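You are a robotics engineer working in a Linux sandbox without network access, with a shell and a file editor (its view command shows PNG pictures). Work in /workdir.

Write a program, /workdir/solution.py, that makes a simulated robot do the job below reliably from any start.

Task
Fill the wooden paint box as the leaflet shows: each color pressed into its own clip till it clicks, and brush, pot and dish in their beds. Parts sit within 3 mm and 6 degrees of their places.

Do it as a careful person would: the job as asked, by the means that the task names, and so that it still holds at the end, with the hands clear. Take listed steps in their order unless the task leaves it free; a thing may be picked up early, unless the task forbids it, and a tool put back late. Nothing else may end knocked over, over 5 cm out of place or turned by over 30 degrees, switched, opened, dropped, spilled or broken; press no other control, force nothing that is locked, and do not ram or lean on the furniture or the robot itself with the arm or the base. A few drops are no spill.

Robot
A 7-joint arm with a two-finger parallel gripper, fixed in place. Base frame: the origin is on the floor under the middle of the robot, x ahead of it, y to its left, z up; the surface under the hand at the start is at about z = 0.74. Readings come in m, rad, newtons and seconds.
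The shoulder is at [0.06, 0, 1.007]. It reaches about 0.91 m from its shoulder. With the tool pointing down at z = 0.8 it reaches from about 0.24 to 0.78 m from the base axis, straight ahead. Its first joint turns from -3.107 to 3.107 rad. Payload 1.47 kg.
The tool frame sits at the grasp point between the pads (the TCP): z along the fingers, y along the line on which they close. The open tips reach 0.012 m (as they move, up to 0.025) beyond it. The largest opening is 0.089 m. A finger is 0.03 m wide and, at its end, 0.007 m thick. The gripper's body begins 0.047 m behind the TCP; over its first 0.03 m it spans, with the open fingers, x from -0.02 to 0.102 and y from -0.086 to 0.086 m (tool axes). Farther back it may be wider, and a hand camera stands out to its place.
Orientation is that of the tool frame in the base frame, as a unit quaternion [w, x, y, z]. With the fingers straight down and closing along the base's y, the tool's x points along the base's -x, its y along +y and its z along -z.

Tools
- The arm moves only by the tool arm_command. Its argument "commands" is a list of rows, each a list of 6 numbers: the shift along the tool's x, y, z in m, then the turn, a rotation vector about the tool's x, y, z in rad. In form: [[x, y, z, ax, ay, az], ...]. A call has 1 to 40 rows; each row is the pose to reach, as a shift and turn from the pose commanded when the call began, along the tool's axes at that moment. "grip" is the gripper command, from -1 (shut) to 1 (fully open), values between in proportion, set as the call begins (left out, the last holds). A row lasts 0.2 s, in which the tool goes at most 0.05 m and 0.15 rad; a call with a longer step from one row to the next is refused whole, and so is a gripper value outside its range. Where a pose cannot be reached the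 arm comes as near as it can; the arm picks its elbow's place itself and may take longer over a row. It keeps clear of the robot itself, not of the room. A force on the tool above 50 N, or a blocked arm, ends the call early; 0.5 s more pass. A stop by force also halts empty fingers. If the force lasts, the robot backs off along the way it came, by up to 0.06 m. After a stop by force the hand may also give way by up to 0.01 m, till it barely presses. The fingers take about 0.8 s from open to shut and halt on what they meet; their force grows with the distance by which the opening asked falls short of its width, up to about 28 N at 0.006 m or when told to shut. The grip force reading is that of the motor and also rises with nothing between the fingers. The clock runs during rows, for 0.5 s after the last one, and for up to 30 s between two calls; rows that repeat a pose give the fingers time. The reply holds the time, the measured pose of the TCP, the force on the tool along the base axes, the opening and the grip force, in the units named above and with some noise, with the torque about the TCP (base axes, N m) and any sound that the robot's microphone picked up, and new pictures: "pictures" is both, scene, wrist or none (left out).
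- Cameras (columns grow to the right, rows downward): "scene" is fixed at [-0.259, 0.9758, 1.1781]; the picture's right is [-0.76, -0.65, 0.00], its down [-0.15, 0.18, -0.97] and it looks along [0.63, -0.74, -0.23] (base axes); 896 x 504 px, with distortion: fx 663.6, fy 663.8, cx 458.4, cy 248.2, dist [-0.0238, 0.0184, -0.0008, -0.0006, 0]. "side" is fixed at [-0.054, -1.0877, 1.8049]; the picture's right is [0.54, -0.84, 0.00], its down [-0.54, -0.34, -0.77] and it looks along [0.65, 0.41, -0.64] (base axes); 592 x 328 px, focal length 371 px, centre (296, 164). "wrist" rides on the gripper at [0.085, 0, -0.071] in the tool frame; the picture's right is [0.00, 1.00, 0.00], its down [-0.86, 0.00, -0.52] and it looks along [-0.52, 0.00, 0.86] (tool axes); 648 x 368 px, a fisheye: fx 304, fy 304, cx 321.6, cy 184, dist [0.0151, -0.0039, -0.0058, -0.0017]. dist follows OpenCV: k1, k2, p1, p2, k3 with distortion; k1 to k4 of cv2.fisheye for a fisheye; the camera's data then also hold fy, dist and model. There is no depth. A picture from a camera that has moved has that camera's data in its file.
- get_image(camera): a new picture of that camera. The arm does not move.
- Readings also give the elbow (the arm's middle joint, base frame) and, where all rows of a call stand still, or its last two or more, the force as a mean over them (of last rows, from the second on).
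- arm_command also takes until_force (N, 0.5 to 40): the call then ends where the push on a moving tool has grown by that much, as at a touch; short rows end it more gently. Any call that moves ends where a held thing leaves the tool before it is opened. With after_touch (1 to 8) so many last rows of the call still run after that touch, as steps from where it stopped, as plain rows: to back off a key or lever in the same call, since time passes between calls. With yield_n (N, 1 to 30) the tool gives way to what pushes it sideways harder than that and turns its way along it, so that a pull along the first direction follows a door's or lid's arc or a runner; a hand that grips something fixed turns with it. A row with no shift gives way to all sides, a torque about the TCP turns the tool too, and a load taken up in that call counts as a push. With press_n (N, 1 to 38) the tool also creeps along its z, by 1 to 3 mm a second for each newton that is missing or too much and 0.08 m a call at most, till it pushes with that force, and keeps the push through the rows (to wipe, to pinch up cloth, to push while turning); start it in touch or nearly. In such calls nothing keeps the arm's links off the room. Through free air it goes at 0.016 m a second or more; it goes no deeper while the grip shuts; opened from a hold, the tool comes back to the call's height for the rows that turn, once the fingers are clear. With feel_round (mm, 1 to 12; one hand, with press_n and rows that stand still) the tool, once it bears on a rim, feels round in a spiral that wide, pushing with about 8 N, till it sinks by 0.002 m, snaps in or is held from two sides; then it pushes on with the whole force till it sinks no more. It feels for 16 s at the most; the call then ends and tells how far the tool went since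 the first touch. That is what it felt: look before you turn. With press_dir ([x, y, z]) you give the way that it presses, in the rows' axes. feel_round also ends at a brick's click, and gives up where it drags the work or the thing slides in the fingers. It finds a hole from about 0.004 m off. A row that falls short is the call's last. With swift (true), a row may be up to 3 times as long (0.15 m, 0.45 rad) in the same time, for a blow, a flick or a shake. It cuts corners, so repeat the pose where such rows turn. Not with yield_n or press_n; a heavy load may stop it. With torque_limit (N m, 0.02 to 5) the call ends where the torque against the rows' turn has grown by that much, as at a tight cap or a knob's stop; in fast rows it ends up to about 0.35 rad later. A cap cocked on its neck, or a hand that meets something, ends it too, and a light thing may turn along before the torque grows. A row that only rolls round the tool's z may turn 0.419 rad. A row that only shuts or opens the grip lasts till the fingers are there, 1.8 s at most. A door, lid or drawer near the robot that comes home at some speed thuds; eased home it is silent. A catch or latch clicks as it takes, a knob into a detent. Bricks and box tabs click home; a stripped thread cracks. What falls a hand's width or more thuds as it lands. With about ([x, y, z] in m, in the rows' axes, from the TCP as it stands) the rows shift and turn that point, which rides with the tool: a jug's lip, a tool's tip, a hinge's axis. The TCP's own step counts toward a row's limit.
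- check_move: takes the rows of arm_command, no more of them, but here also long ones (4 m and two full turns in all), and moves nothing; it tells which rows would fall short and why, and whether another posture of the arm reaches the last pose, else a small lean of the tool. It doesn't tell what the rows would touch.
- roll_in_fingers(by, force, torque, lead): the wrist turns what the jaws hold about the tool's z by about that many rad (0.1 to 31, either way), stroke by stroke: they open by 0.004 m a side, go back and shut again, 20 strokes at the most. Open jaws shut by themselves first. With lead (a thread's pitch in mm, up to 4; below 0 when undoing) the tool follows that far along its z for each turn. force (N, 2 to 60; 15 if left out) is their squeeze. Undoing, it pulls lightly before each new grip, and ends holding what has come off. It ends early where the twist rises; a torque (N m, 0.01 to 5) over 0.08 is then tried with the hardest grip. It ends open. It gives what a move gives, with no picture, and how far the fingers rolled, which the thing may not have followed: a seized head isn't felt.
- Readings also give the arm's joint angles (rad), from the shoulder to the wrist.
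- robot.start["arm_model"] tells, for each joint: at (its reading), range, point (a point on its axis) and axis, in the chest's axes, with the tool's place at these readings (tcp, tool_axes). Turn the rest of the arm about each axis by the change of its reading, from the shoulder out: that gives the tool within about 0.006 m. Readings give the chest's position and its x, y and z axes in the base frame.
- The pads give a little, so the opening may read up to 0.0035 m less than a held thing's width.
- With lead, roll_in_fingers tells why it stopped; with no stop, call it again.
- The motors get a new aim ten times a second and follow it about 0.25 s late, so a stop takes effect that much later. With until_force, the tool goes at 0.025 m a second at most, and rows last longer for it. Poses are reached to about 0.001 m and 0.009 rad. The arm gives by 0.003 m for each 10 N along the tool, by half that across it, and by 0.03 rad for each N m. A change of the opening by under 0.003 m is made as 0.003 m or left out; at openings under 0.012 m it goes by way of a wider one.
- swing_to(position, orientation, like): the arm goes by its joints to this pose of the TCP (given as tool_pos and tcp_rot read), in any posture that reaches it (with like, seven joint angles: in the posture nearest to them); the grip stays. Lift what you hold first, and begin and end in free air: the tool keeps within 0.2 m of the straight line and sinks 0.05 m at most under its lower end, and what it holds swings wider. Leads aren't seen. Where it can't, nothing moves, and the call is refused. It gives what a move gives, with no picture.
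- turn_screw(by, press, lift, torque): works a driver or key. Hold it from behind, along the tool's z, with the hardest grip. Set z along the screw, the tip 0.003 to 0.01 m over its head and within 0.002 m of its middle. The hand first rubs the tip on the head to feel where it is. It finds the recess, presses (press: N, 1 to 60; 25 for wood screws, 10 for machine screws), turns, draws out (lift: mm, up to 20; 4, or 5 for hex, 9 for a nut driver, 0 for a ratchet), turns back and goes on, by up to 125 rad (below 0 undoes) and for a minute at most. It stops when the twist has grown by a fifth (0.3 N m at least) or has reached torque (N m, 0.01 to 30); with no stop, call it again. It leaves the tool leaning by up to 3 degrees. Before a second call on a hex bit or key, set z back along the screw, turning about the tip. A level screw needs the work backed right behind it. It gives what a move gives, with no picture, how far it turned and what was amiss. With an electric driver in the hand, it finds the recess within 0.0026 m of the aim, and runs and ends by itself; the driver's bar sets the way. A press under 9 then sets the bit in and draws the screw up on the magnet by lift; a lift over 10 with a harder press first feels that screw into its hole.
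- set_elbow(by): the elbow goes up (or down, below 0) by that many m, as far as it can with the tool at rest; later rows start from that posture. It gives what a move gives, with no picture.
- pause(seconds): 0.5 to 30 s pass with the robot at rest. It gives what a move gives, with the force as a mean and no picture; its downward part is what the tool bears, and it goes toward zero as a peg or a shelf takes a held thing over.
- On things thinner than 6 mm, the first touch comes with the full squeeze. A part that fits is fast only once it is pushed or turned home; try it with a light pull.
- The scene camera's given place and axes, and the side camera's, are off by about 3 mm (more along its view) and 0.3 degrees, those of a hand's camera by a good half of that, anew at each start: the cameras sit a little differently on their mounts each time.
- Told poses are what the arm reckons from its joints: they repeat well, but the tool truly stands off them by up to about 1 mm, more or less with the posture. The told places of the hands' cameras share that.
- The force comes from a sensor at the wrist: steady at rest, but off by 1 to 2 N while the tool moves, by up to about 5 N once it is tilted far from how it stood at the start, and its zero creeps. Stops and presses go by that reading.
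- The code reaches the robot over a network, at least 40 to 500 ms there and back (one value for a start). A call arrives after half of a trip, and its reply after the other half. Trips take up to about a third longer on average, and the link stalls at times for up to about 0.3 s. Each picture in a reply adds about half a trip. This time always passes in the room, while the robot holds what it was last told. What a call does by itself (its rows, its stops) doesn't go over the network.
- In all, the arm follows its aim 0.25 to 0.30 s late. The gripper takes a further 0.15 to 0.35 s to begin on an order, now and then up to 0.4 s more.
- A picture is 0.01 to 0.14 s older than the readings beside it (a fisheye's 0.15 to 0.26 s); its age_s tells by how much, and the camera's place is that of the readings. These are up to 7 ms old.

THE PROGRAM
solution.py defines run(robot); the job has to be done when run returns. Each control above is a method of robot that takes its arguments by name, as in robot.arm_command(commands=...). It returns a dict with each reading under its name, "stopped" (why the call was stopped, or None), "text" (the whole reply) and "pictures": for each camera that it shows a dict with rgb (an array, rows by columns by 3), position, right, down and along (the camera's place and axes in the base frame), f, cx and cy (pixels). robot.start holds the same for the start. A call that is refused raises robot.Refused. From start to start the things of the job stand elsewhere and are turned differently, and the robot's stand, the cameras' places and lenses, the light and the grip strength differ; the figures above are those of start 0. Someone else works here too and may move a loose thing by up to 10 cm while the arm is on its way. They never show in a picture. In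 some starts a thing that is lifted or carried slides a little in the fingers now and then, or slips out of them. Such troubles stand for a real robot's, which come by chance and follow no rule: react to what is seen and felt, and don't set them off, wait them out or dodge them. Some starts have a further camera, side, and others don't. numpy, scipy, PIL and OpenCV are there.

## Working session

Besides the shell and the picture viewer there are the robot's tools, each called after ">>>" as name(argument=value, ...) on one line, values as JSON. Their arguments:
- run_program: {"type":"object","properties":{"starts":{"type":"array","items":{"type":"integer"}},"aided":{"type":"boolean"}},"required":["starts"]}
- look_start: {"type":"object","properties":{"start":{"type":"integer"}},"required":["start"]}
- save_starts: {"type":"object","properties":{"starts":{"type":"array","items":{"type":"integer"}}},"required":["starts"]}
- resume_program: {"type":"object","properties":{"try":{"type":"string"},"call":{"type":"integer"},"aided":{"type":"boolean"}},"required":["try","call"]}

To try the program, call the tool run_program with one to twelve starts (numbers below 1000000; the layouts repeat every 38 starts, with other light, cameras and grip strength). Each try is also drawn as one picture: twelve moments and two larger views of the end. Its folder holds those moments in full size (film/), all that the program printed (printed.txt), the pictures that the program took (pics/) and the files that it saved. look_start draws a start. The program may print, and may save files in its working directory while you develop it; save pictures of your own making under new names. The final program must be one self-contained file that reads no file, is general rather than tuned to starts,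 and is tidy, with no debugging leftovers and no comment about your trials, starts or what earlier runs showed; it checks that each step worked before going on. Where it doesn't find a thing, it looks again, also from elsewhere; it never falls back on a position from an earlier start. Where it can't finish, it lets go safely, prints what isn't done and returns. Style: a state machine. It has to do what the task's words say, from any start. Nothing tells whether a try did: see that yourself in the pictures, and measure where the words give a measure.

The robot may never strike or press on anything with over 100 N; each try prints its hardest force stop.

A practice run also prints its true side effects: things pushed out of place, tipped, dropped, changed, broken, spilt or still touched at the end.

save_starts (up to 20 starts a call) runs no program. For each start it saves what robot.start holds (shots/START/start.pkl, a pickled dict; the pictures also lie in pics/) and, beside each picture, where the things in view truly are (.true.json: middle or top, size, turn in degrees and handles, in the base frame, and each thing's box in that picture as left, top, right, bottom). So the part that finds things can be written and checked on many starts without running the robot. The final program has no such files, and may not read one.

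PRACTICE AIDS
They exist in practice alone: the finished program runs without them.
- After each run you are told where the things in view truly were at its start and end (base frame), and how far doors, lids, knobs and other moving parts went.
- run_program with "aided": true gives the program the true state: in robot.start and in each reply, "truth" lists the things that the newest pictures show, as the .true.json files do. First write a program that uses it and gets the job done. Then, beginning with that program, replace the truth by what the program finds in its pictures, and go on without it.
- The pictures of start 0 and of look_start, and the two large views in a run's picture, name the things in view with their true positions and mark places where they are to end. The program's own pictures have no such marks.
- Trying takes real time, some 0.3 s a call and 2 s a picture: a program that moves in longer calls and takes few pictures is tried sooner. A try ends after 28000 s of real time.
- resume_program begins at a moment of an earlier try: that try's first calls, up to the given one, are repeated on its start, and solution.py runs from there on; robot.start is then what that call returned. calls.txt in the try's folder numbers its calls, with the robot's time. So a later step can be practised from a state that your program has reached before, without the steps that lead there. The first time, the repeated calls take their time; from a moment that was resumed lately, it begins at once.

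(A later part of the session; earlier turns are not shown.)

>>> run_program(starts=[63,67,55,73,74,60,40,69,71])

```text
start 63: the program ran to its end; ended at 1628 s after 621 calls; force stops 0; side effects: none; picture: runs/015_start63/film.png
truly, at the start (base frame, m): water pot middle [0.665, 0.034, 0.766], turned 32.0 degrees; mixing dish middle [0.738, -0.065, 0.759], turned -132.0 degrees; water brush middle [0.741, 0.502, 0.755], turned 44.0 degrees; white paint pan middle [0.459, 0.15, 0.748], turned 147.0 degrees; yellow paint pan middle [0.401, 0.314, 0.748], turned 42.0 degrees; orange paint pan middle [0.59, -0.022, 0.757], turned -9.0 degrees; red paint pan middle [0.504, 0.547, 0.757], turned 81.0 degrees; pink paint pan middle [0.524, 0.615, 0.757], turned 28.0 degrees; purple paint pan middle [0.699, 0.221, 0.757], turned -29.0 degrees; blue paint pan middle [0.799, 0.365, 0.757], turned -8.0 degrees; teal paint pan middle [0.409, 0.165, 0.748], turned 97.0 degrees; green paint pan middle [0.377, -0.022, 0.748], turned -157.0 degrees; brown paint pan middle [0.532, 0.444, 0.757], turned -109.0 degrees; grey paint pan middle [0.41, 0.06, 0.748], turned 151.0 degrees; black paint pan middle [0.366, 0.374, 0.748], turned -81.0 degrees; wooden paint box middle [0.585, 0.25, 0.759], turned -90.0 degrees
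truly, at the end (base frame, m): water pot middle [0.614, 0.17, 0.778], turned 1.0 degrees; mixing dish middle [0.557, 0.171, 0.771], turned -132.0 degrees; water brush middle [0.585, 0.281, 0.767], turned -91.0 degrees; white paint pan middle [0.615, 0.346, 0.769], turned 90.0 degrees; yellow paint pan middle [0.615, 0.321, 0.769], turned -90.0 degrees; orange paint pan middle [0.615, 0.296, 0.769], turned -90.0 degrees; red paint pan middle [0.615, 0.271, 0.769], turned 90.0 degrees; pink paint pan middle [0.615, 0.246, 0.769], turned -90.0 degrees; purple paint pan middle [0.614, 0.221, 0.769], turned -90.0 degrees; blue paint pan middle [0.557, 0.346, 0.769], turned -90.0 degrees; teal paint pan middle [0.557, 0.321, 0.769], turned 89.0 degrees; green paint pan middle [0.557, 0.296, 0.769], turned -90.0 degrees; brown paint pan middle [0.557, 0.271, 0.769], turned -90.0 degrees; grey paint pan middle [0.557, 0.246, 0.769], turned 90.0 degrees; black paint pan middle [0.556, 0.221, 0.769], turned -90.0 degrees; wooden paint box middle [0.586, 0.25, 0.759], turned -90.0 degrees
inspect, white: it is no longer where it was
carry, yellow: the arm did not get there (stopped in row 3: the held thing left the tool; the commanded pose is now the measured one)
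yellow slipped out of the fingers
insert, purple: it does not go in
carry, grey: the arm did not get there (stopped in row 4: the held thing left the tool; the commanded pose is now the measured one)
grey slipped out of the fingers
take, pot: the arm did not get there (stopped in row 5: the held thing left the tool; the commanded pose is now the measured one)
inspect, pot: it is no longer where it was
The box is filled.
t 1627.8 pics 235 calls 622

start 67: the program ran to its end; ended at 2385 s after 731 calls; force stops 0; side effects: none; picture: runs/015_start67/film.png
truly, at the start (base frame, m): water pot middle [0.724, 0.079, 0.766], turned -167.0 degrees; mixing dish middle [0.685, 0.002, 0.759], turned 40.0 degrees; water brush middle [0.693, 0.535, 0.755], turned 132.0 degrees; white paint pan middle [0.54, -0.047, 0.757], turned 67.0 degrees; yellow paint pan middle [0.548, 0.607, 0.757], turned 89.0 degrees; orange paint pan middle [0.431, 0.123, 0.757], turned -173.0 degrees; red paint pan middle [0.318, 0.437, 0.748], turned 33.0 degrees; pink paint pan middle [0.401, 0.239, 0.748], turned -142.0 degrees; purple paint pan middle [0.679, 0.347, 0.757], turned 139.0 degrees; blue paint pan middle [0.69, 0.19, 0.757], turned -89.0 degrees; teal paint pan middle [0.529, 0.045, 0.757], turned 83.0 degrees; green paint pan middle [0.422, -0.022, 0.754], turned -72.0 degrees; brown paint pan middle [0.522, 0.492, 0.757], turned -113.0 degrees; grey paint pan middle [0.358, -0.088, 0.748], turned 100.0 degrees; black paint pan middle [0.458, 0.414, 0.757], turned -29.0 degrees
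truly, at the end (base frame, m): water pot middle [0.725, 0.079, 0.766], turned -167.0 degrees; mixing dish middle [0.606, 0.043, 0.759], turned 40.0 degrees; water brush middle [0.72, 0.556, 0.755], turned 133.0 degrees; white paint pan middle [0.565, 0.346, 0.769], turned 90.0 degrees; yellow paint pan middle [0.565, 0.321, 0.769], turned 90.0 degrees; orange paint pan middle [0.565, 0.296, 0.769], turned 90.0 degrees; red paint pan middle [0.565, 0.271, 0.769], turned -90.0 degrees; pink paint pan middle [0.565, 0.246, 0.769], turned 90.0 degrees; purple paint pan middle [0.566, 0.221, 0.769], turned 90.0 degrees; blue paint pan middle [0.507, 0.345, 0.769], turned -90.0 degrees; teal paint pan middle [0.507, 0.32, 0.769], turned 90.0 degrees; green paint pan middle [0.507, 0.295, 0.769], turned -90.0 degrees; brown paint pan middle [0.507, 0.27, 0.769], turned 90.0 degrees; grey paint pan middle [0.507, 0.245, 0.769], turned 90.0 degrees; black paint pan middle [0.508, 0.22, 0.769], turned -90.0 degrees; watercolor box board middle [0.611, 0.251, 0.748], turned -90.0 degrees
take, brush: the fingers did not close on it
take, brush: the fingers did not close on it
take, brush: the fingers did not close on it
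take, brush: no room to take it
take, brush: no room to take it
take, brush: no room to take it
take, brush: no room to take it
take, brush: no room to take it
take, brush: no room to take it
take, brush: no room to take it
Not done: brush, dish, pot
t 2384.4 pics 326 calls 732

start 55: the program ran to its end; ended at 1468 s after 548 calls; force stops 0; side effects: none; picture: runs/015_start55/film.png
truly, at the start (base frame, m): water pot middle [0.716, 0.173, 0.766], turned 36.0 degrees; mixing dish middle [0.783, -0.158, 0.759], turned -45.0 degrees; water brush middle [0.788, 0.406, 0.755], turned -110.0 degrees; white paint pan middle [0.474, 0.139, 0.755], turned -98.0 degrees; yellow paint pan middle [0.606, 0.506, 0.757], turned -55.0 degrees; orange paint pan middle [0.576, -0.085, 0.757], turned -143.0 degrees; red paint pan middle [0.406, 0.398, 0.748], turned 72.0 degrees; pink paint pan middle [0.481, 0.072, 0.757], turned 84.0 degrees; purple paint pan middle [0.781, -0.059, 0.757], turned 95.0 degrees; blue paint pan middle [0.699, 0.232, 0.757], turned -112.0 degrees; teal paint pan middle [0.438, 0.201, 0.748], turned -40.0 degrees; green paint pan middle [0.384, 0.115, 0.748], turned -130.0 degrees; brown paint pan middle [0.621, 0.391, 0.757], turned -2.0 degrees; grey paint pan middle [0.562, -0.178, 0.757], turned 115.0 degrees; black paint pan middle [0.44, 0.291, 0.748], turned -22.0 degrees; wooden paint box middle [0.585, 0.15, 0.759], turned -90.0 degrees
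truly, at the end (base frame, m): water pot middle [0.615, 0.07, 0.778], turned 20.0 degrees; mixing dish middle [0.557, 0.069, 0.771], turned -27.0 degrees; water brush middle [0.583, 0.181, 0.767], turned -90.0 degrees; white paint pan middle [0.612, 0.246, 0.769], turned 91.0 degrees; yellow paint pan middle [0.613, 0.221, 0.769], turned -89.0 degrees; orange paint pan middle [0.613, 0.196, 0.769], turned -89.0 degrees; red paint pan middle [0.613, 0.171, 0.769], turned -89.0 degrees; pink paint pan middle [0.613, 0.146, 0.769], turned 91.0 degrees; purple paint pan middle [0.614, 0.121, 0.769], turned 91.0 degrees; blue paint pan middle [0.554, 0.245, 0.769], turned -89.0 degrees; teal paint pan middle [0.555, 0.22, 0.769], turned -89.0 degrees; green paint pan middle [0.555, 0.195, 0.769], turned -89.0 degrees; brown paint pan middle [0.555, 0.17, 0.769], turned -89.0 degrees; grey paint pan middle [0.555, 0.145, 0.769], turned 91.0 degrees; black paint pan middle [0.556, 0.12, 0.769], turned -89.0 degrees; wooden paint box middle [0.584, 0.149, 0.759], turned -89.0 degrees
take, pink: the fingers met something on the way down
take, pink: the fingers met something on the way down
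The box is filled.
t 1468.2 pics 179 calls 549

start 73: the program ran to its end; ended at 1343 s after 534 calls; force stops 0; side effects: none; picture: runs/015_start73/film.png
truly, at the start (base frame, m): water pot middle [0.643, 0.289, 0.766], turned -77.0 degrees; mixing dish middle [0.636, -0.096, 0.759], turned -14.0 degrees; water brush middle [0.6, 0.565, 0.755], turned -18.0 degrees; white paint pan middle [0.45, 0.003, 0.757], turned 57.0 degrees; yellow paint pan middle [0.463, 0.491, 0.757], turned -21.0 degrees; orange paint pan middle [0.376, -0.071, 0.748], turned 1.0 degrees; red paint pan middle [0.458, 0.426, 0.757], turned -168.0 degrees; pink paint pan middle [0.416, 0.281, 0.752], turned 159.0 degrees; purple paint pan middle [0.748, 0.111, 0.757], turned -93.0 degrees; blue paint pan middle [0.623, 0.407, 0.757], turned -143.0 degrees; teal paint pan middle [0.307, -0.06, 0.748], turned -108.0 degrees; green paint pan middle [0.489, -0.112, 0.757], turned 135.0 degrees; brown paint pan middle [0.35, 0.226, 0.748], turned -111.0 degrees; grey paint pan middle [0.513, 0.03, 0.757], turned -24.0 degrees; black paint pan middle [0.419, 0.203, 0.753], turned 150.0 degrees; wooden paint box middle [0.535, 0.2, 0.759], turned -90.0 degrees
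truly, at the end (base frame, m): water pot middle [0.567, 0.121, 0.778], turned -109.0 degrees; mixing dish middle [0.508, 0.121, 0.771], turned 1.0 degrees; water brush middle [0.539, 0.232, 0.767], turned -90.0 degrees; white paint pan middle [0.567, 0.297, 0.769], turned 90.0 degrees; yellow paint pan middle [0.567, 0.272, 0.769], turned -90.0 degrees; orange paint pan middle [0.566, 0.247, 0.769], turned -90.0 degrees; red paint pan middle [0.566, 0.222, 0.769], turned 90.0 degrees; pink paint pan middle [0.566, 0.197, 0.769], turned 90.0 degrees; purple paint pan middle [0.566, 0.172, 0.769], turned -90.0 degrees; blue paint pan middle [0.509, 0.297, 0.769], turned 90.0 degrees; teal paint pan middle [0.509, 0.272, 0.769], turned -90.0 degrees; green paint pan middle [0.508, 0.247, 0.769], turned 90.0 degrees; brown paint pan middle [0.508, 0.222, 0.769], turned -90.0 degrees; grey paint pan middle [0.508, 0.197, 0.769], turned -90.0 degrees; black paint pan middle [0.508, 0.172, 0.769], turned 90.0 degrees; wooden paint box middle [0.537, 0.201, 0.759], turned -90.0 degrees
inspect, yellow: it is no longer where it was
carry, pink: it has slid in the fingers
carry, blue: it has slid in the fingers
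The box is filled.
t 1343.2 pics 160 calls 535

start 74: the program ran to its end; ended at 1225 s after 513 calls; force stops 1, the hardest at 50 N; side effects: none; picture: runs/015_start74/film.png
truly, at the start (base frame, m): water pot middle [0.773, -0.016, 0.766], turned -25.0 degrees; mixing dish middle [0.734, -0.147, 0.759], turned 106.0 degrees; water brush middle [0.732, 0.44, 0.755], turned -171.0 degrees; white paint pan middle [0.542, -0.203, 0.757], turned -51.0 degrees; yellow paint pan middle [0.521, 0.261, 0.754], turned 148.0 degrees; orange paint pan middle [0.583, -0.131, 0.757], turned 128.0 degrees; red paint pan middle [0.479, 0.328, 0.748], turned 17.0 degrees; pink paint pan middle [0.674, 0.496, 0.752], turned 67.0 degrees; purple paint pan middle [0.791, 0.182, 0.757], turned 134.0 degrees; blue paint pan middle [0.771, 0.131, 0.757], turned -168.0 degrees; teal paint pan middle [0.473, 0.129, 0.748], turned -68.0 degrees; green paint pan middle [0.619, -0.258, 0.757], turned -82.0 degrees; brown paint pan middle [0.592, 0.399, 0.757], turned 152.0 degrees; grey paint pan middle [0.523, -0.15, 0.755], turned 115.0 degrees; black paint pan middle [0.671, 0.369, 0.757], turned -150.0 degrees
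truly, at the end (base frame, m): water pot middle [0.668, 0.02, 0.778], turned -22.0 degrees; mixing dish middle [0.609, 0.021, 0.771], turned 121.0 degrees; water brush middle [0.637, 0.132, 0.767], turned -90.0 degrees; white paint pan middle [0.666, 0.196, 0.769], turned -90.0 degrees; yellow paint pan middle [0.666, 0.171, 0.769], turned 90.0 degrees; orange paint pan middle [0.666, 0.146, 0.769], turned 90.0 degrees; red paint pan middle [0.666, 0.121, 0.769], turned -90.0 degrees; pink paint pan middle [0.666, 0.096, 0.769], turned -90.0 degrees; purple paint pan middle [0.666, 0.071, 0.769], turned 90.0 degrees; blue paint pan middle [0.608, 0.196, 0.769], turned 90.0 degrees; teal paint pan middle [0.608, 0.171, 0.769], turned -90.0 degrees; green paint pan middle [0.608, 0.146, 0.769], turned -90.0 degrees; brown paint pan middle [0.608, 0.121, 0.769], turned 90.0 degrees; grey paint pan middle [0.608, 0.096, 0.769], turned -90.0 degrees; black paint pan middle [0.608, 0.071, 0.769], turned 90.0 degrees; wooden paint box middle [0.637, 0.1, 0.759], turned -90.0 degrees
The box is filled.
t 1225.0 pics 137 calls 514

start 60: the program ran to its end; ended at 1374 s after 489 calls; force stops 0; side effects: none; picture: runs/015_start60/film.png
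truly, at the start (base frame, m): water pot middle [0.677, -0.064, 0.766], turned 116.0 degrees; mixing dish middle [0.764, -0.103, 0.759], turned 134.0 degrees; water brush middle [0.741, 0.454, 0.755], turned -4.0 degrees; white paint pan middle [0.537, -0.199, 0.757], turned 80.0 degrees; yellow paint pan middle [0.552, 0.361, 0.757], turned -86.0 degrees; orange paint pan middle [0.47, -0.172, 0.754], turned 101.0 degrees; red paint pan middle [0.393, 0.434, 0.748], turned -143.0 degrees; pink paint pan middle [0.486, 0.427, 0.757], turned 28.0 degrees; purple paint pan middle [0.788, 0.127, 0.757], turned -104.0 degrees; blue paint pan middle [0.697, 0.188, 0.757], turned -48.0 degrees; teal paint pan middle [0.439, 0.071, 0.748], turned -111.0 degrees; green paint pan middle [0.593, -0.236, 0.755], turned -168.0 degrees; brown paint pan middle [0.473, 0.198, 0.755], turned 55.0 degrees; grey paint pan middle [0.577, -0.045, 0.757], turned 89.0 degrees; black paint pan middle [0.432, 0.26, 0.748], turned -70.0 degrees; wooden paint box middle [0.585, 0.15, 0.759], turned -90.0 degrees
truly, at the end (base frame, m): water pot middle [0.618, 0.071, 0.778], turned 128.0 degrees; mixing dish middle [0.559, 0.071, 0.771], turned 136.0 degrees; water brush middle [0.589, 0.184, 0.767], turned -90.0 degrees; white paint pan middle [0.618, 0.247, 0.769], turned 90.0 degrees; yellow paint pan middle [0.618, 0.222, 0.769], turned -90.0 degrees; orange paint pan middle [0.618, 0.197, 0.769], turned 90.0 degrees; red paint pan middle [0.617, 0.172, 0.769], turned 90.0 degrees; pink paint pan middle [0.617, 0.147, 0.769], turned -90.0 degrees; purple paint pan middle [0.617, 0.122, 0.769], turned -90.0 degrees; blue paint pan middle [0.56, 0.247, 0.769], turned -90.0 degrees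; teal paint pan middle [0.56, 0.222, 0.769], turned -90.0 degrees; green paint pan middle [0.56, 0.197, 0.769], turned -90.0 degrees; brown paint pan middle [0.559, 0.172, 0.769], turned 90.0 degrees; grey paint pan middle [0.559, 0.147, 0.769], turned 90.0 degrees; black paint pan middle [0.559, 0.122, 0.769], turned -90.0 degrees; wooden paint box middle [0.588, 0.151, 0.759], turned -90.0 degrees
inspect, orange: it is no longer where it was
set_down, purple: the arm did not get there (stopped in row 7: the held thing left the tool; the commanded pose is now the measured one)
purple slipped out of the fingers
The box is filled.
t 1373.7 pics 159 calls 490

start 40: the program ran to its end; ended at 1145 s after 443 calls; force stops 0; side effects: none; picture: runs/015_start40/film.png
truly, at the start (base frame, m): water pot middle [0.649, 0.015, 0.766], turned -114.0 degrees; mixing dish middle [0.637, -0.271, 0.759], turned -20.0 degrees; water brush middle [0.666, 0.43, 0.759], turned -108.0 degrees; white paint pan middle [0.481, -0.1, 0.757], turned -34.0 degrees; yellow paint pan middle [0.545, 0.326, 0.757], turned -98.0 degrees; orange paint pan middle [0.465, -0.237, 0.757], turned 39.0 degrees; red paint pan middle [0.447, 0.314, 0.757], turned 102.0 degrees; pink paint pan middle [0.49, 0.447, 0.757], turned 58.0 degrees; purple paint pan middle [0.736, -0.11, 0.757], turned 4.0 degrees; blue paint pan middle [0.749, 0.095, 0.757], turned 126.0 degrees; teal paint pan middle [0.423, 0.015, 0.755], turned 44.0 degrees; green paint pan middle [0.53, -0.264, 0.757], turned -14.0 degrees; brown paint pan middle [0.548, 0.46, 0.757], turned -10.0 degrees; grey paint pan middle [0.531, -0.143, 0.757], turned 112.0 degrees; black paint pan middle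 [0.436, 0.38, 0.757], turned -63.0 degrees; wooden paint box middle [0.535, 0.1, 0.759], turned -90.0 degrees
truly, at the end (base frame, m): water pot middle [0.567, 0.021, 0.778], turned -115.0 degrees; mixing dish middle [0.508, 0.021, 0.771], turned 12.0 degrees; water brush middle [0.536, 0.133, 0.767], turned -90.0 degrees; white paint pan middle [0.565, 0.197, 0.769], turned -90.0 degrees; yellow paint pan middle [0.565, 0.172, 0.769], turned -89.0 degrees; orange paint pan middle [0.565, 0.147, 0.769], turned 90.0 degrees; red paint pan middle [0.565, 0.122, 0.769], turned 90.0 degrees; pink paint pan middle [0.565, 0.097, 0.769], turned -90.0 degrees; purple paint pan middle [0.565, 0.072, 0.769], turned -90.0 degrees; blue paint pan middle [0.507, 0.197, 0.769], turned -90.0 degrees; teal paint pan middle [0.507, 0.172, 0.769], turned 90.0 degrees; green paint pan middle [0.507, 0.147, 0.769], turned -89.0 degrees; brown paint pan middle [0.507, 0.122, 0.769], turned -90.0 degrees; grey paint pan middle [0.507, 0.097, 0.769], turned 90.0 degrees; black paint pan middle [0.507, 0.072, 0.769], turned -90.0 degrees; wooden paint box middle [0.536, 0.101, 0.759], turned -90.0 degrees
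The box is filled.
t 1145.2 pics 117 calls 444

start 69: the program ran to its end; ended at 2118 s after 786 calls; force stops 0; side effects: none; picture: runs/015_start69/film.png
truly, at the start (base frame, m): water pot middle [0.734, 0.182, 0.766], turned -65.0 degrees; mixing dish middle [0.72, -0.236, 0.759], turned 69.0 degrees; water brush middle [0.595, 0.412, 0.755], turned -165.0 degrees; white paint pan middle [0.49, -0.265, 0.757], turned 9.0 degrees; yellow paint pan middle [0.466, 0.227, 0.757], turned -123.0 degrees; orange paint pan middle [0.324, -0.081, 0.748], turned -28.0 degrees; red paint pan middle [0.509, 0.303, 0.757], turned -21.0 degrees; pink paint pan middle [0.431, 0.381, 0.757], turned 105.0 degrees; purple paint pan middle [0.709, 0.064, 0.757], turned 117.0 degrees; blue paint pan middle [0.733, 0.248, 0.757], turned 176.0 degrees; teal paint pan middle [0.574, -0.281, 0.757], turned -70.0 degrees; green paint pan middle [0.496, -0.321, 0.757], turned -135.0 degrees; brown paint pan middle [0.457, 0.285, 0.757], turned -115.0 degrees; grey paint pan middle [0.421, -0.174, 0.754], turned 65.0 degrees; black paint pan middle [0.421, -0.018, 0.754], turned -85.0 degrees
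truly, at the end (base frame, m): water pot middle [0.735, 0.182, 0.766], turned -65.0 degrees; mixing dish middle [0.5, -0.027, 0.785], turned 14.0 degrees; water brush middle [0.538, 0.082, 0.767], turned -90.0 degrees; white paint pan middle [0.567, 0.146, 0.769], turned 90.0 degrees; yellow paint pan middle [0.567, 0.121, 0.769], turned -90.0 degrees; orange paint pan middle [0.567, 0.096, 0.769], turned -90.0 degrees; red paint pan middle [0.567, 0.071, 0.769], turned -90.0 degrees; pink paint pan middle [0.567, 0.046, 0.769], turned 90.0 degrees; purple paint pan middle [0.567, 0.021, 0.769], turned 90.0 degrees; blue paint pan middle [0.509, 0.147, 0.769], turned 90.0 degrees; teal paint pan middle [0.509, 0.122, 0.769], turned -90.0 degrees; green paint pan middle [0.509, 0.097, 0.769], turned -90.0 degrees; brown paint pan middle [0.509, 0.072, 0.769], turned -90.0 degrees; grey paint pan middle [0.509, 0.047, 0.769], turned -90.0 degrees; black paint pan middle [0.517, -0.043, 0.776], turned 78.0 degrees; wooden paint box middle [0.538, 0.05, 0.759], turned -90.0 degrees
carry, green: the arm did not get there (stopped in row 4: the held thing left the tool; the commanded pose is now the measured one)
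green slipped out of the fingers
carry, black: the arm did not get there (stopped in row 12: the held thing left the tool; the commanded pose is now the measured one)
black slipped out of the fingers
insert, dish: the arm did not get there (out of reach)
insert, dish: the arm did not get there (out of reach)
insert, dish: the arm did not get there (out of reach)
insert, dish: the arm did not get there (out of reach)
inspect, dish: it is no longer where it was
insert, dish: the arm did not get there (out of reach)
insert, dish: the arm did not get there (out of reach)
insert, dish: the arm did not get there (out of reach)
insert, dish: the arm did not get there (out of reach)
Not done: black, dish, pot
t 2117.8 pics 322 calls 787

start 71: the program ran to its end; ended at 1317 s after 524 calls; force stops 0; side effects: none; picture: runs/015_start71/film.png
truly, at the start (base frame, m): water pot middle [0.676, -0.004, 0.766], turned -81.0 degrees; mixing dish middle [0.668, -0.131, 0.759], turned 111.0 degrees; water brush middle [0.678, 0.482, 0.763], turned -8.0 degrees; white paint pan middle [0.329, 0.083, 0.748], turned -156.0 degrees; yellow paint pan middle [0.461, 0.57, 0.757], turned -52.0 degrees; orange paint pan middle [0.534, -0.041, 0.757], turned 96.0 degrees; red paint pan middle [0.443, 0.439, 0.757], turned -111.0 degrees; pink paint pan middle [0.484, 0.505, 0.757], turned 36.0 degrees; purple paint pan middle [0.627, 0.025, 0.757], turned 165.0 degrees; blue paint pan middle [0.684, 0.086, 0.757], turned -70.0 degrees; teal paint pan middle [0.422, 0.293, 0.754], turned -112.0 degrees; green paint pan middle [0.367, 0.017, 0.748], turned -50.0 degrees; brown paint pan middle [0.526, 0.586, 0.755], turned -14.0 degrees; grey paint pan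 middle [0.52, -0.127, 0.757], turned -128.0 degrees; black paint pan middle [0.316, 0.296, 0.748], turned 16.0 degrees; wooden paint box middle [0.535, 0.2, 0.759], turned -90.0 degrees
truly, at the end (base frame, m): water pot middle [0.568, 0.121, 0.778], turned -83.0 degrees; mixing dish middle [0.509, 0.121, 0.771], turned 129.0 degrees; water brush middle [0.539, 0.233, 0.767], turned -90.0 degrees; white paint pan middle [0.567, 0.297, 0.769], turned 90.0 degrees; yellow paint pan middle [0.567, 0.272, 0.769], turned -90.0 degrees; orange paint pan middle [0.567, 0.247, 0.769], turned 90.0 degrees; red paint pan middle [0.567, 0.222, 0.769], turned 90.0 degrees; pink paint pan middle [0.567, 0.197, 0.769], turned -90.0 degrees; purple paint pan middle [0.566, 0.172, 0.769], turned 90.0 degrees; blue paint pan middle [0.509, 0.297, 0.769], turned -90.0 degrees; teal paint pan middle [0.509, 0.272, 0.769], turned -90.0 degrees; green paint pan middle [0.509, 0.247, 0.769], turned -90.0 degrees; brown paint pan middle [0.509, 0.222, 0.769], turned -90.0 degrees; grey paint pan middle [0.509, 0.197, 0.769], turned -90.0 degrees; black paint pan middle [0.508, 0.172, 0.769], turned -90.0 degrees; wooden paint box middle [0.538, 0.201, 0.759], turned -90.0 degrees
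carry, white: the arm did not get there (stopped in row 20: the held thing left the tool; the commanded pose is now the measured one)
white slipped out of the fingers
carry, red: the arm did not get there (stopped in row 6: the held thing left the tool; the commanded pose is now the measured one)
red slipped out of the fingers
The box is filled.
t 1317.0 pics 173 calls 525
```

```bash
cd /workdir && ls && wc -l src/*.py && cat mk.sh && cat ed.py && cat rv.py
```

```text
ba.py
base.py
cam.py
clean.py
dev_collect.py
dev_ins.py
dev_lag.py
dv.py
ed.py
ins.sh
lib.py
m.py
mk.sh
pics
runs
rv.py
shots
solution.py
src
start0
stat.sh
t_a.py
t_b.py
t_box.py
t_c.py
t_close.py
t_dbg.py
t_fit.py
t_geo.py
t_plan.py
t_sur.py
tab.py
truth.py
v
  201 src/a_head.py
   88 src/b_view.py
  143 src/c_outline.py
   66 src/d2_sight.py
  253 src/d3_things.py
  199 src/d4_grasp.py
  198 src/d_world.py
  109 src/e_arm.py
  374 src/f_job.py
   64 src/z_dev.py
 1695 total
cd /workdir; cat src/a_head.py src/b_view.py src/c_outline.py src/d_world.py src/d2_sight.py src/d3_things.py src/d4_grasp.py > lib.py
cat lib.py src/e_arm.py src/f_job.py > clean.py
cat clean.py src/z_dev.py $1 > solution.py
python -c "import ast;ast.parse(open('solution.py').read())"
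def sub(f,a,b):
    f='src/'+f; s=open(f).read(); assert s.count(a)==1,(f,a,s.count(a)); open(f,'w').write(s.replace(a,b))
def between(f,a,b,new):
    f='src/'+f; s=open(f).read(); i=s.index(a); j=s.index(b,i) if b else len(s); open(f,'w').write(s[:i]+new+s[j:])
import pickle,glob,sys
from lib import *
from dv import sheet
def load(run):
    d=glob.glob(f'runs/*{run}*')[0]
    P=pickle.load(open(d+'/pics.pkl','rb'))
    return P
def view(p):
    pic=dict(p['picture']); pic['rgb']=cv2.imdecode(pic['rgb'],cv2.IMREAD_COLOR)
    v=View(pic,p['tool'],p['opening'],Camera(p['mount'],p['gains'])); v.rgb=pic['rgb']; return v
def drawn(v,items,c=None,r=(70,70),k=2,mask=False):
    im=v.rgb.copy()
    if mask: im[v.free==0]//=2; im[v.free==0]+=np.array([60,0,0],np.uint8)
    if c is None: o=np.zeros(2); 
    else:
        c=v.project(np.array(c)).round().astype(int); o=c-r
        im=cv2.copyMakeBorder(im,400,400,400,400,cv2.BORDER_CONSTANT)[o[1]+400:o[1]+400+2*r[1],o[0]+400:o[0]+400+2*r[0]]
    im=cv2.resize(im,None,fx=k,fy=k,interpolation=cv2.INTER_CUBIC)
    for pose,outline in items:
        _,px,_=v.trace(pose,outline)
        for p in (px-o+0.5)*k-0.5: cv2.circle(im,tuple((p*8).round().astype(int).tolist()),7,(0,255,0),-1,cv2.LINE_AA,3)
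    return im
if __name__=='__main__':
    P=load(sys.argv[1]); I=[int(a) for a in sys.argv[2:]]
    sheet([view(P[i]).rgb for i in I],'v/a.png',2 if len(I)<=6 else 3,1 if len(I)<=6 else 0.7)
```

```bash
cd /workdir && cat src/f_job.py
```

```text
# ---------------------------------------------------------------- the job, as a state machine

HOMES = [make_pose((0.48, aside, 1.05), turn(0.45 * level(-np.pi / 2)) @ pointing_down(0.1)) for aside in (0.08, -0.15, 0.25)]
CARRY_HEIGHT = 0.045
ON_RIM, BLOCKED = 0.0026, 0.0085
PRESS_FORCES = (7, 13, 19, 24, 29, 34, 38, 42, 45, 47)
MAX_SETBACKS, MAX_GRASPS, MAX_SURVEYS = 10, 12, 4


class Job:
    """Each state is a method that does one step, checks it, and returns the next state."""

    def __init__(self, robot):
        self.arm = Arm(robot)
        self.refused = robot.Refused
        self.world = None
        self.name = self.thing = None
        self.grasp = self.held = self.box_record = None
        self.failed_grasps, self.clicked, self.given_up = [], [], []
        self.counts = Counter()

    def run(self):
        state = self.find_the_box
        while state:
            try:
                state = state()
            except (Setback, self.refused) as trouble:
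                print(f"{state.__name__}, {self.name or 'start'}: {trouble}")
                self.counts["setbacks"] += 1
                state = None if state == self.finish else self.recover if self.counts["setbacks"] < MAX_SETBACKS else self.finish
        missing = [name for name in LEAFLET_ORDER if not self.world or name not in self.world.seated]
        print("Not done: " + ", ".join(missing) if missing else "The box is filled.")

    # ---- moving and looking

    @property
    def load(self):
        return None if self.held is None else apply(self.held, body_points(self.thing.kind))

    def go(self, goal, opening=None, picture=False):
        self.arm.keep_elbow_up()
        widest = max(self.arm.opening, opening or 0)
        self.arm.follow(self.world.route(self.arm.aim, goal, round(widest, 3), self.load), opening, picture)

    def look(self, target, heading, **options):
        """The view of a target from about this side, in a list; an empty one where the hand cannot go there."""
        tool = self.world.viewpoint(target, heading, **options)
        if tool is None:
            return []
        self.go(tool, FULL_OPENING, picture=True)
        return [self.arm.view()]

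    def look_closely(self, target):
        """Views from two opposite sides, so that the errors of the camera's mount cancel."""
        first = np.pi / 2 if lean_and_twist(self.arm.aim)[1] > 0 else -np.pi / 2
        return [view for side in (first, -first) for view in self.look(target, azimuth(target) + side)]

    def look_at_box(self):
        """Measures where the box stands, from straight above."""
        views = self.look(shifted(self.world.box, BOX_HEIGHT * UP)[:3, 3], heading_of(self.world.box[:3, 1]),
                          distance=0.17, leans=(10, 2, 20, 30))
        box = refine(views, self.world.box, OUTLINES["box"], FLAT, (8, 5, 3, 2)) if views else None
        if box is None or quality(views, box, OUTLINES["box"]) < 0.5:
            raise Setback("the box is not where it was")
        self.world.box = box
        return views[0], box

    def go_home(self):
        """Rises clear of the table, as far as the joints allow, and swings into the plain posture."""
        with contextlib.suppress(Setback):
            self.rise()
        with contextlib.suppress(Setback):
            self.go(HOMES[0])
        self.arm.swing_to(HOMES[0])

    def box_from_home(self, mat_height):
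        for home in HOMES:
            self.arm.swing_to(home)
            self.arm.follow([home], FULL_OPENING if self.held is None else None, picture=True)
            view = self.arm.view()
            box = find_box(view, mat_height)
            if box is not None:
                return view, box
        raise Setback("the box is not in sight")

    def identify(self, views, place):
        """The pan, dish or pot near a place. A fallen pan is also looked at from both of its broad sides."""
        thing = recognise(views, self.world, place) if views else None
        if thing and thing.kind == "pan" and FALLEN < thing.tilt < np.pi - FALLEN:
            if thing.look != "pan" or thing.tint is None:
                facing = heading_of(thing.pose[:3, 2])
                views = views + self.look(thing.position, facing) + self.look(thing.position, facing + np.pi)
                thing = paint_side(views, thing)
        return thing

    def fingertips_over(self, point):
        """The tool pose, lined up with the box, at which the shut fingertips touch this point."""
        return make_pose(point + tip_reach(0) * UP, pointing_down(heading_of(self.world.box[:3, 0])))

    def let_go(self, retreat):
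        self.arm.set_opening(self.arm.opening + 0.011)
        self.held = None
        self.arm.follow(line_between(self.arm.aim, shifted(self.arm.aim, retreat), 0.01))

    # ---- getting to know the table

    def find_the_box(self):
        view, box = self.box_from_home(ROUGH_TABLE_HEIGHT + MAT_THICKNESS)
        balance(view, box)
        self.world = World(box, box @ make_pose((0, MAT_FROM_BOX, 0)))
        floor = self.fingertips_over(self.world.place_of("dish")[:3, 3] - HALF_SIZES["dish"][2] * UP)
        self.go(shifted(floor, 0.04 * UP), 0.0)
        if not self.arm.feel(shifted(floor, -0.02 * UP), step=0.002):
            raise Setback("the floor of the box was not felt")
        box = shifted(box, (self.arm.tool - floor)[2, 3] * UP)
        self.world = World(box, box @ make_pose((0, MAT_FROM_BOX, 0)))
        self.arm.follow([shifted(self.arm.aim, 0.04 * UP)])
        views, along = [view], heading_of(box[:3, 0])
        for place, heading, distance in ((0.02, 0, 0.17), (0, np.pi / 2, 0.2), (0, 2.3, 0.15), (-0.02, np.pi, 0.17)):
            views += self.look(apply(box, np.array([[place, 0, 0.015]]))[0], along + heading, distance=distance)
        self.world.box = calibrate(views, box)
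        self.box_record = self.look_at_box()
        return self.survey

    def survey(self):
        """Looks over the whole work area; each further survey for the same thing looks from other places."""
        world, views = self.world, []
        again = self.counts["surveys", self.name]
        self.counts["surveys", self.name] += 1
        columns = np.array([-0.33, -0.11, 0.11, 0.33]) * (1 + 0.2 * again)
        for row, (depth, leans) in enumerate(((0.06, (25, 15, 35, 45)), (-0.11, (25, 15, 35, 5)), (-0.27, (15, 5, -5)))):
            for column in columns[::-1] if row % 2 else columns:
                target = apply(world.mat, np.array([[column, depth, 0]]))[0]
                views += self.look(target, azimuth(target) + 0.5 * (again % 2), distance=0.26, leans=leans)
        mat = find_mat(views, world.mat_height)
        if quality(views, mat, OUTLINES["mat"]) > 0.4:
            world.mat = mat
        world.loose, world.doubts = [], []
        brush = None if "brush" in world.seated else find_brush(views, world)
        world.loose += [brush] if brush else []
        discover(views, world, spots(views, world, (0.55 + 0.05 * again, 0.285)))
        world.doubts = changes(self.box_record, self.look_at_box(), world) + world.doubts
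        return self.clarify

    def clarify(self):
        """Takes a close look at every place where the survey saw something that it could not name."""
        world, puzzles = self.world, []
        while world.doubts:
            place = world.doubts.pop(int(np.argmin([np.linalg.norm(p - self.arm.tool[:3, 3]) for p in world.doubts])))
            if any(block_distance(place, thing.pose, HALF_SIZES[thing.kind]) < 0.008 for thing in world.loose):
                continue
            views = self.look_closely(place)
            thing = self.identify(views, place)
            if thing is None and views and "brush" not in world.seated and not world.named("brush"):
                thing = find_brush(views, world)
            if thing and all(block_distance(thing.position, *part) > 0.002 for part in world.kit()):
                world.loose.append(thing)
            else:
                puzzles.append(place)
        world.doubts = puzzles
        return self.choose

    # ---- one thing after another

    def choose(self):
        self.name = next((name for name in LEAFLET_ORDER if name not in self.world.seated + self.given_up), None)
        if self.name is None:
            return self.check_all
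        if self.arm.contorted:
            self.go_home()
        self.thing = self.world.named(self.name)
        if self.counts["grasps", self.name] >= MAX_GRASPS or (
                self.thing is None and self.counts["surveys", self.name] >= MAX_SURVEYS):
            self.given_up.append(self.name)
            return self.choose
        return self.inspect if self.thing else self.survey

    def inspect(self):
        """Measures the chosen thing from close by, and makes sure that it is the right one."""
        world, old = self.world, self.thing
        self.counts["grasps", self.name] += 1
        views = self.look_closely(old.position * (1, 1, 0) + (world.ground(old.position) + 0.008) * UP)
        world.loose.remove(old)
        if old.kind == "brush" and views:
            self.thing = confirmed(views, world, search_brush(views, world, old.position, 0.012, heading_of(old.pose[:3, 0])))
        else:
            self.thing = self.identify(views, old.position)
        if self.thing is None:
            print(f"inspect, {self.name}: it is no longer where it was")
            return self.survey
        world.loose.append(self.thing)
        if world.named(self.name) is not self.thing:
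            return self.choose
        if np.linalg.norm(self.thing.position - world.place_of(self.name)[:3, 3]) > 0.0025 or self.thing.tilt > 0.1:
            return self.take
        world.loose.remove(self.thing)
        self.arm.clicked = self.name in self.clicked
        return self.press if self.thing.kind == "pan" else self.check_one

    def take(self):
        arm, thing = self.arm, self.thing
        self.grasp = grasp = plan_grasp(self.world, thing, self.failed_grasps)
        self.failed_grasps.append(grasp.tool)
        self.go(shifted(grasp.tool, grasp.retreat), grasp.opening, picture=True)
        view, outline = arm.view(), OUTLINES[thing.look]
        seen = refine([view], thing.pose, outline, FLAT)
        if quality([view], seen, outline) < 0.4 or np.linalg.norm((seen - thing.pose)[:3, 3]) > 0.004:
            self.failed_grasps.pop()
            return self.inspect
        if arm.feel(grasp.tool):
            if np.linalg.norm((arm.tool - grasp.tool)[:3, 3]) > 0.002:
                raise Setback("the fingers met something on the way down")
        elif not arm.is_at(grasp.tool):
            raise Setback("it is out of reach this way")
        arm.set_opening(0.0)
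        if not grasp.width - 0.004 < arm.opening < grasp.width + (0.002 if grasp.plain else 0.012):
            arm.set_opening(grasp.opening)
            raise Setback("the fingers did not close on it")
        self.held = squared_up(np.linalg.inv(arm.tool) @ thing.pose, thing.kind)
        self.world.loose.remove(thing)
        lowest = apply(arm.tool, self.load)[:, 2].min()
        rise = max(self.world.mat_height + CARRY_HEIGHT - lowest, 0.025)
        arm.follow(line_between(arm.aim, shifted(arm.aim, rise * UP), 0.015))
        self.failed_grasps.pop()
        return self.carry if grasp.plain else self.set_down

    def seat(self):
        """The tool pose at which the held thing lies in its place."""
        place = self.world.place_of(self.name)
        if self.thing.kind != "brush":
            place = place @ make_pose(axes=turn(heading_of(self.held[0, :3]) * -UP))
        return place @ np.linalg.inv(self.held)

    def carry(self):
        """Brings the thing over its place, and measures there how it sits in the hand and where the box stands."""
        self.go(shifted(self.seat(), (CARRY_HEIGHT - BOX_FLOOR) * UP), picture=True)
        view = self.arm.view()
        held = seen_in_hand(view, self.thing, self.held, self.arm.opening)
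        if held is None:
            print(f"carry, {self.name}: it has slid in the fingers")
            return self.set_down
        box = line_up(view, self.world.box)
        if box is None:
            raise Setback("the box is not where it was")
        self.held, self.world.box = held, box
        return self.lay_brush if self.name == "brush" else self.insert

    def insert(self):
        """Lowers the thing into its clip or ring by touch, and feels round for the opening if it lands on the rim."""
        arm, seat = self.arm, self.seat()
        arm.clicked = False
        arm.correct_to(shifted(seat, 0.02 * UP))
        for last_try in (False, False, True):
            arm.correct_to(shifted(seat, 0.0135 * UP))
            arm.correct_to(shifted(seat, 0.009 * UP))
            arm.aim = arm.tool
            arm.feel(shifted(seat, -0.002 * UP), step=0.002)
            miss = (arm.tool - seat)[:3, 3]
            if miss[2] < ON_RIM or np.linalg.norm(miss[:2]) < 0.0003 or last_try:
                break
            arm.follow([shifted(arm.aim, 0.012 * UP)])
        first_touch = miss[2]
        if ON_RIM < first_touch < BLOCKED:
            arm.feel_round()
            miss = (arm.tool - seat)[:3, 3]
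            self.world.box = shifted(self.world.box, miss * (1, 1, 0))
        if miss[2] > max(ON_RIM, first_touch - 0.0025) and not arm.clicked:
            raise Setback("it does not go in")
        self.let_go(0.025 * UP)
        return self.press if self.thing.kind == "pan" else self.check_one

    def press(self):
        """Presses the pan with the shut fingertips, harder step by step, until the clip clicks."""
        arm, place = self.arm, self.world.place_of(self.name)
        top = self.fingertips_over(apply(place, np.array([[PLAIN_ASIDE["pan"], 0, HALF_SIZES["pan"][2]]]))[0])
        if arm.tool[2, 3] > top[2, 3] + 0.04:
            self.go(shifted(top, 0.03 * UP), 0.0)
        arm.set_opening(0.0)
        arm.correct_to(shifted(top, 0.008 * UP))
        idle = arm.force
        if not arm.feel(shifted(top, -0.003 * UP), step=0.002) or (arm.tool - top)[2, 3] > 0.0035:
            raise Setback("it does not lie in its clip")
        for force in PRESS_FORCES:
            if not arm.push_down(force, idle) or arm.clicked:
                break
        arm.send([shifted(top, 0.01 * UP), shifted(top, 0.03 * UP)])
        if not arm.clicked:
            raise Setback("the clip did not click")
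        self.clicked.append(self.name)
        return self.check_one

    def lay_brush(self):
        """The fingers do not fit between the pans, so they open just above them."""
        arm, seat = self.arm, self.seat()
        rise = self.world.mat_height + BOX_FLOOR + 2 * HALF_SIZES["pan"][2] + 0.001 + tip_reach(0.018) - seat[2, 3]
        arm.correct_to(shifted(seat, (rise + 0.011) * UP))
        arm.correct_to(shifted(seat, (rise + 0.005) * UP))
        arm.aim = arm.tool
        if arm.feel(shifted(seat, rise * UP), step=0.002) and (arm.tool - seat)[2, 3] > rise + 0.003:
            raise Setback("its bed is blocked")
        self.let_go(0.025 * UP)
        return self.check_one

    def check_one(self):
        record = self.look_at_box()
        if not sits_right([record[0]], self.world, self.name):
            raise Setback("it does not sit in its place")
        self.box_record = record
        self.world.seated.append(self.name)
        return self.choose

    def set_down(self):
        """Stands the held thing upright on a free place, from where it can be taken afresh."""
        arm, thing = self.arm, self.thing
        thing.pose = arm.tool @ self.held
        goal = plan_set_down(self.world, thing, self.held, self.grasp.width, arm.aim)
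        if goal is None:
            raise Setback("no free place to set it down")
        self.go(shifted(goal, CARRY_HEIGHT * UP))
        arm.follow([shifted(goal, 0.03 * UP), shifted(goal, 0.018 * UP)])
        arm.feel(shifted(goal, -0.004 * UP), step=0.002)
        thing.pose = arm.tool @ self.held
        self.let_go(APPROACH * unit(UP - goal[:3, 2]))
        self.world.loose.append(thing)
        arm.follow([shifted(arm.aim, 0.02 * UP)])
        self.look_at_box()
        return self.inspect

    # ---- troubles, and the end

    def rise(self):
        """Backs straight out of whatever the hand is near, and up."""
        arm = self.arm
        arm.aim = arm.tool
        height = self.world.mat_height + 0.1 - arm.tool[2, 3] if self.world else 0
        if height > 0:
            back = shifted(arm.tool, min(height, 0.03) * unit(UP - arm.tool[:3, 2]))
            inward = -0.03 * level(azimuth(back[:3, 3])) * (np.hypot(*back[:2, 3]) > 0.7)
            arm.follow(line_between(arm.tool, back, 0.015) + line_between(back, shifted(back, height * UP + inward), 0.03))

    def recover(self):
        if self.held is not None and self.arm.opening < 0.6 * self.grasp.width:
            print(f"{self.name} slipped out of the fingers")
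            self.held = None
        if self.box_record is None:
            self.rise()
            return self.find_the_box
        self.go_home()
        self.world.box = self.box_from_home(self.world.mat_height)[1]
        return self.survey if self.held is None else self.set_down

    def check_all(self):
        views = [self.look_at_box()[0]]
        for name in list(self.world.seated):
            if not sits_right(views, self.world, name):
                self.world.seated.remove(name)
        done = len(self.world.seated) + len(self.given_up) == len(LEAFLET_ORDER)
        return self.finish if done else self.survey

    def finish(self):
        if self.held is not None and self.arm.opening > 0.6 * self.grasp.width:
            self.arm.aim = self.arm.tool
            for _ in range(4):
                if self.arm.feel(shifted(self.arm.aim, -0.1 * UP)):
                    break
            self.let_go(0.02 * UP)
        self.rise()
        return None


def run(robot):
    Job(robot).run()
```

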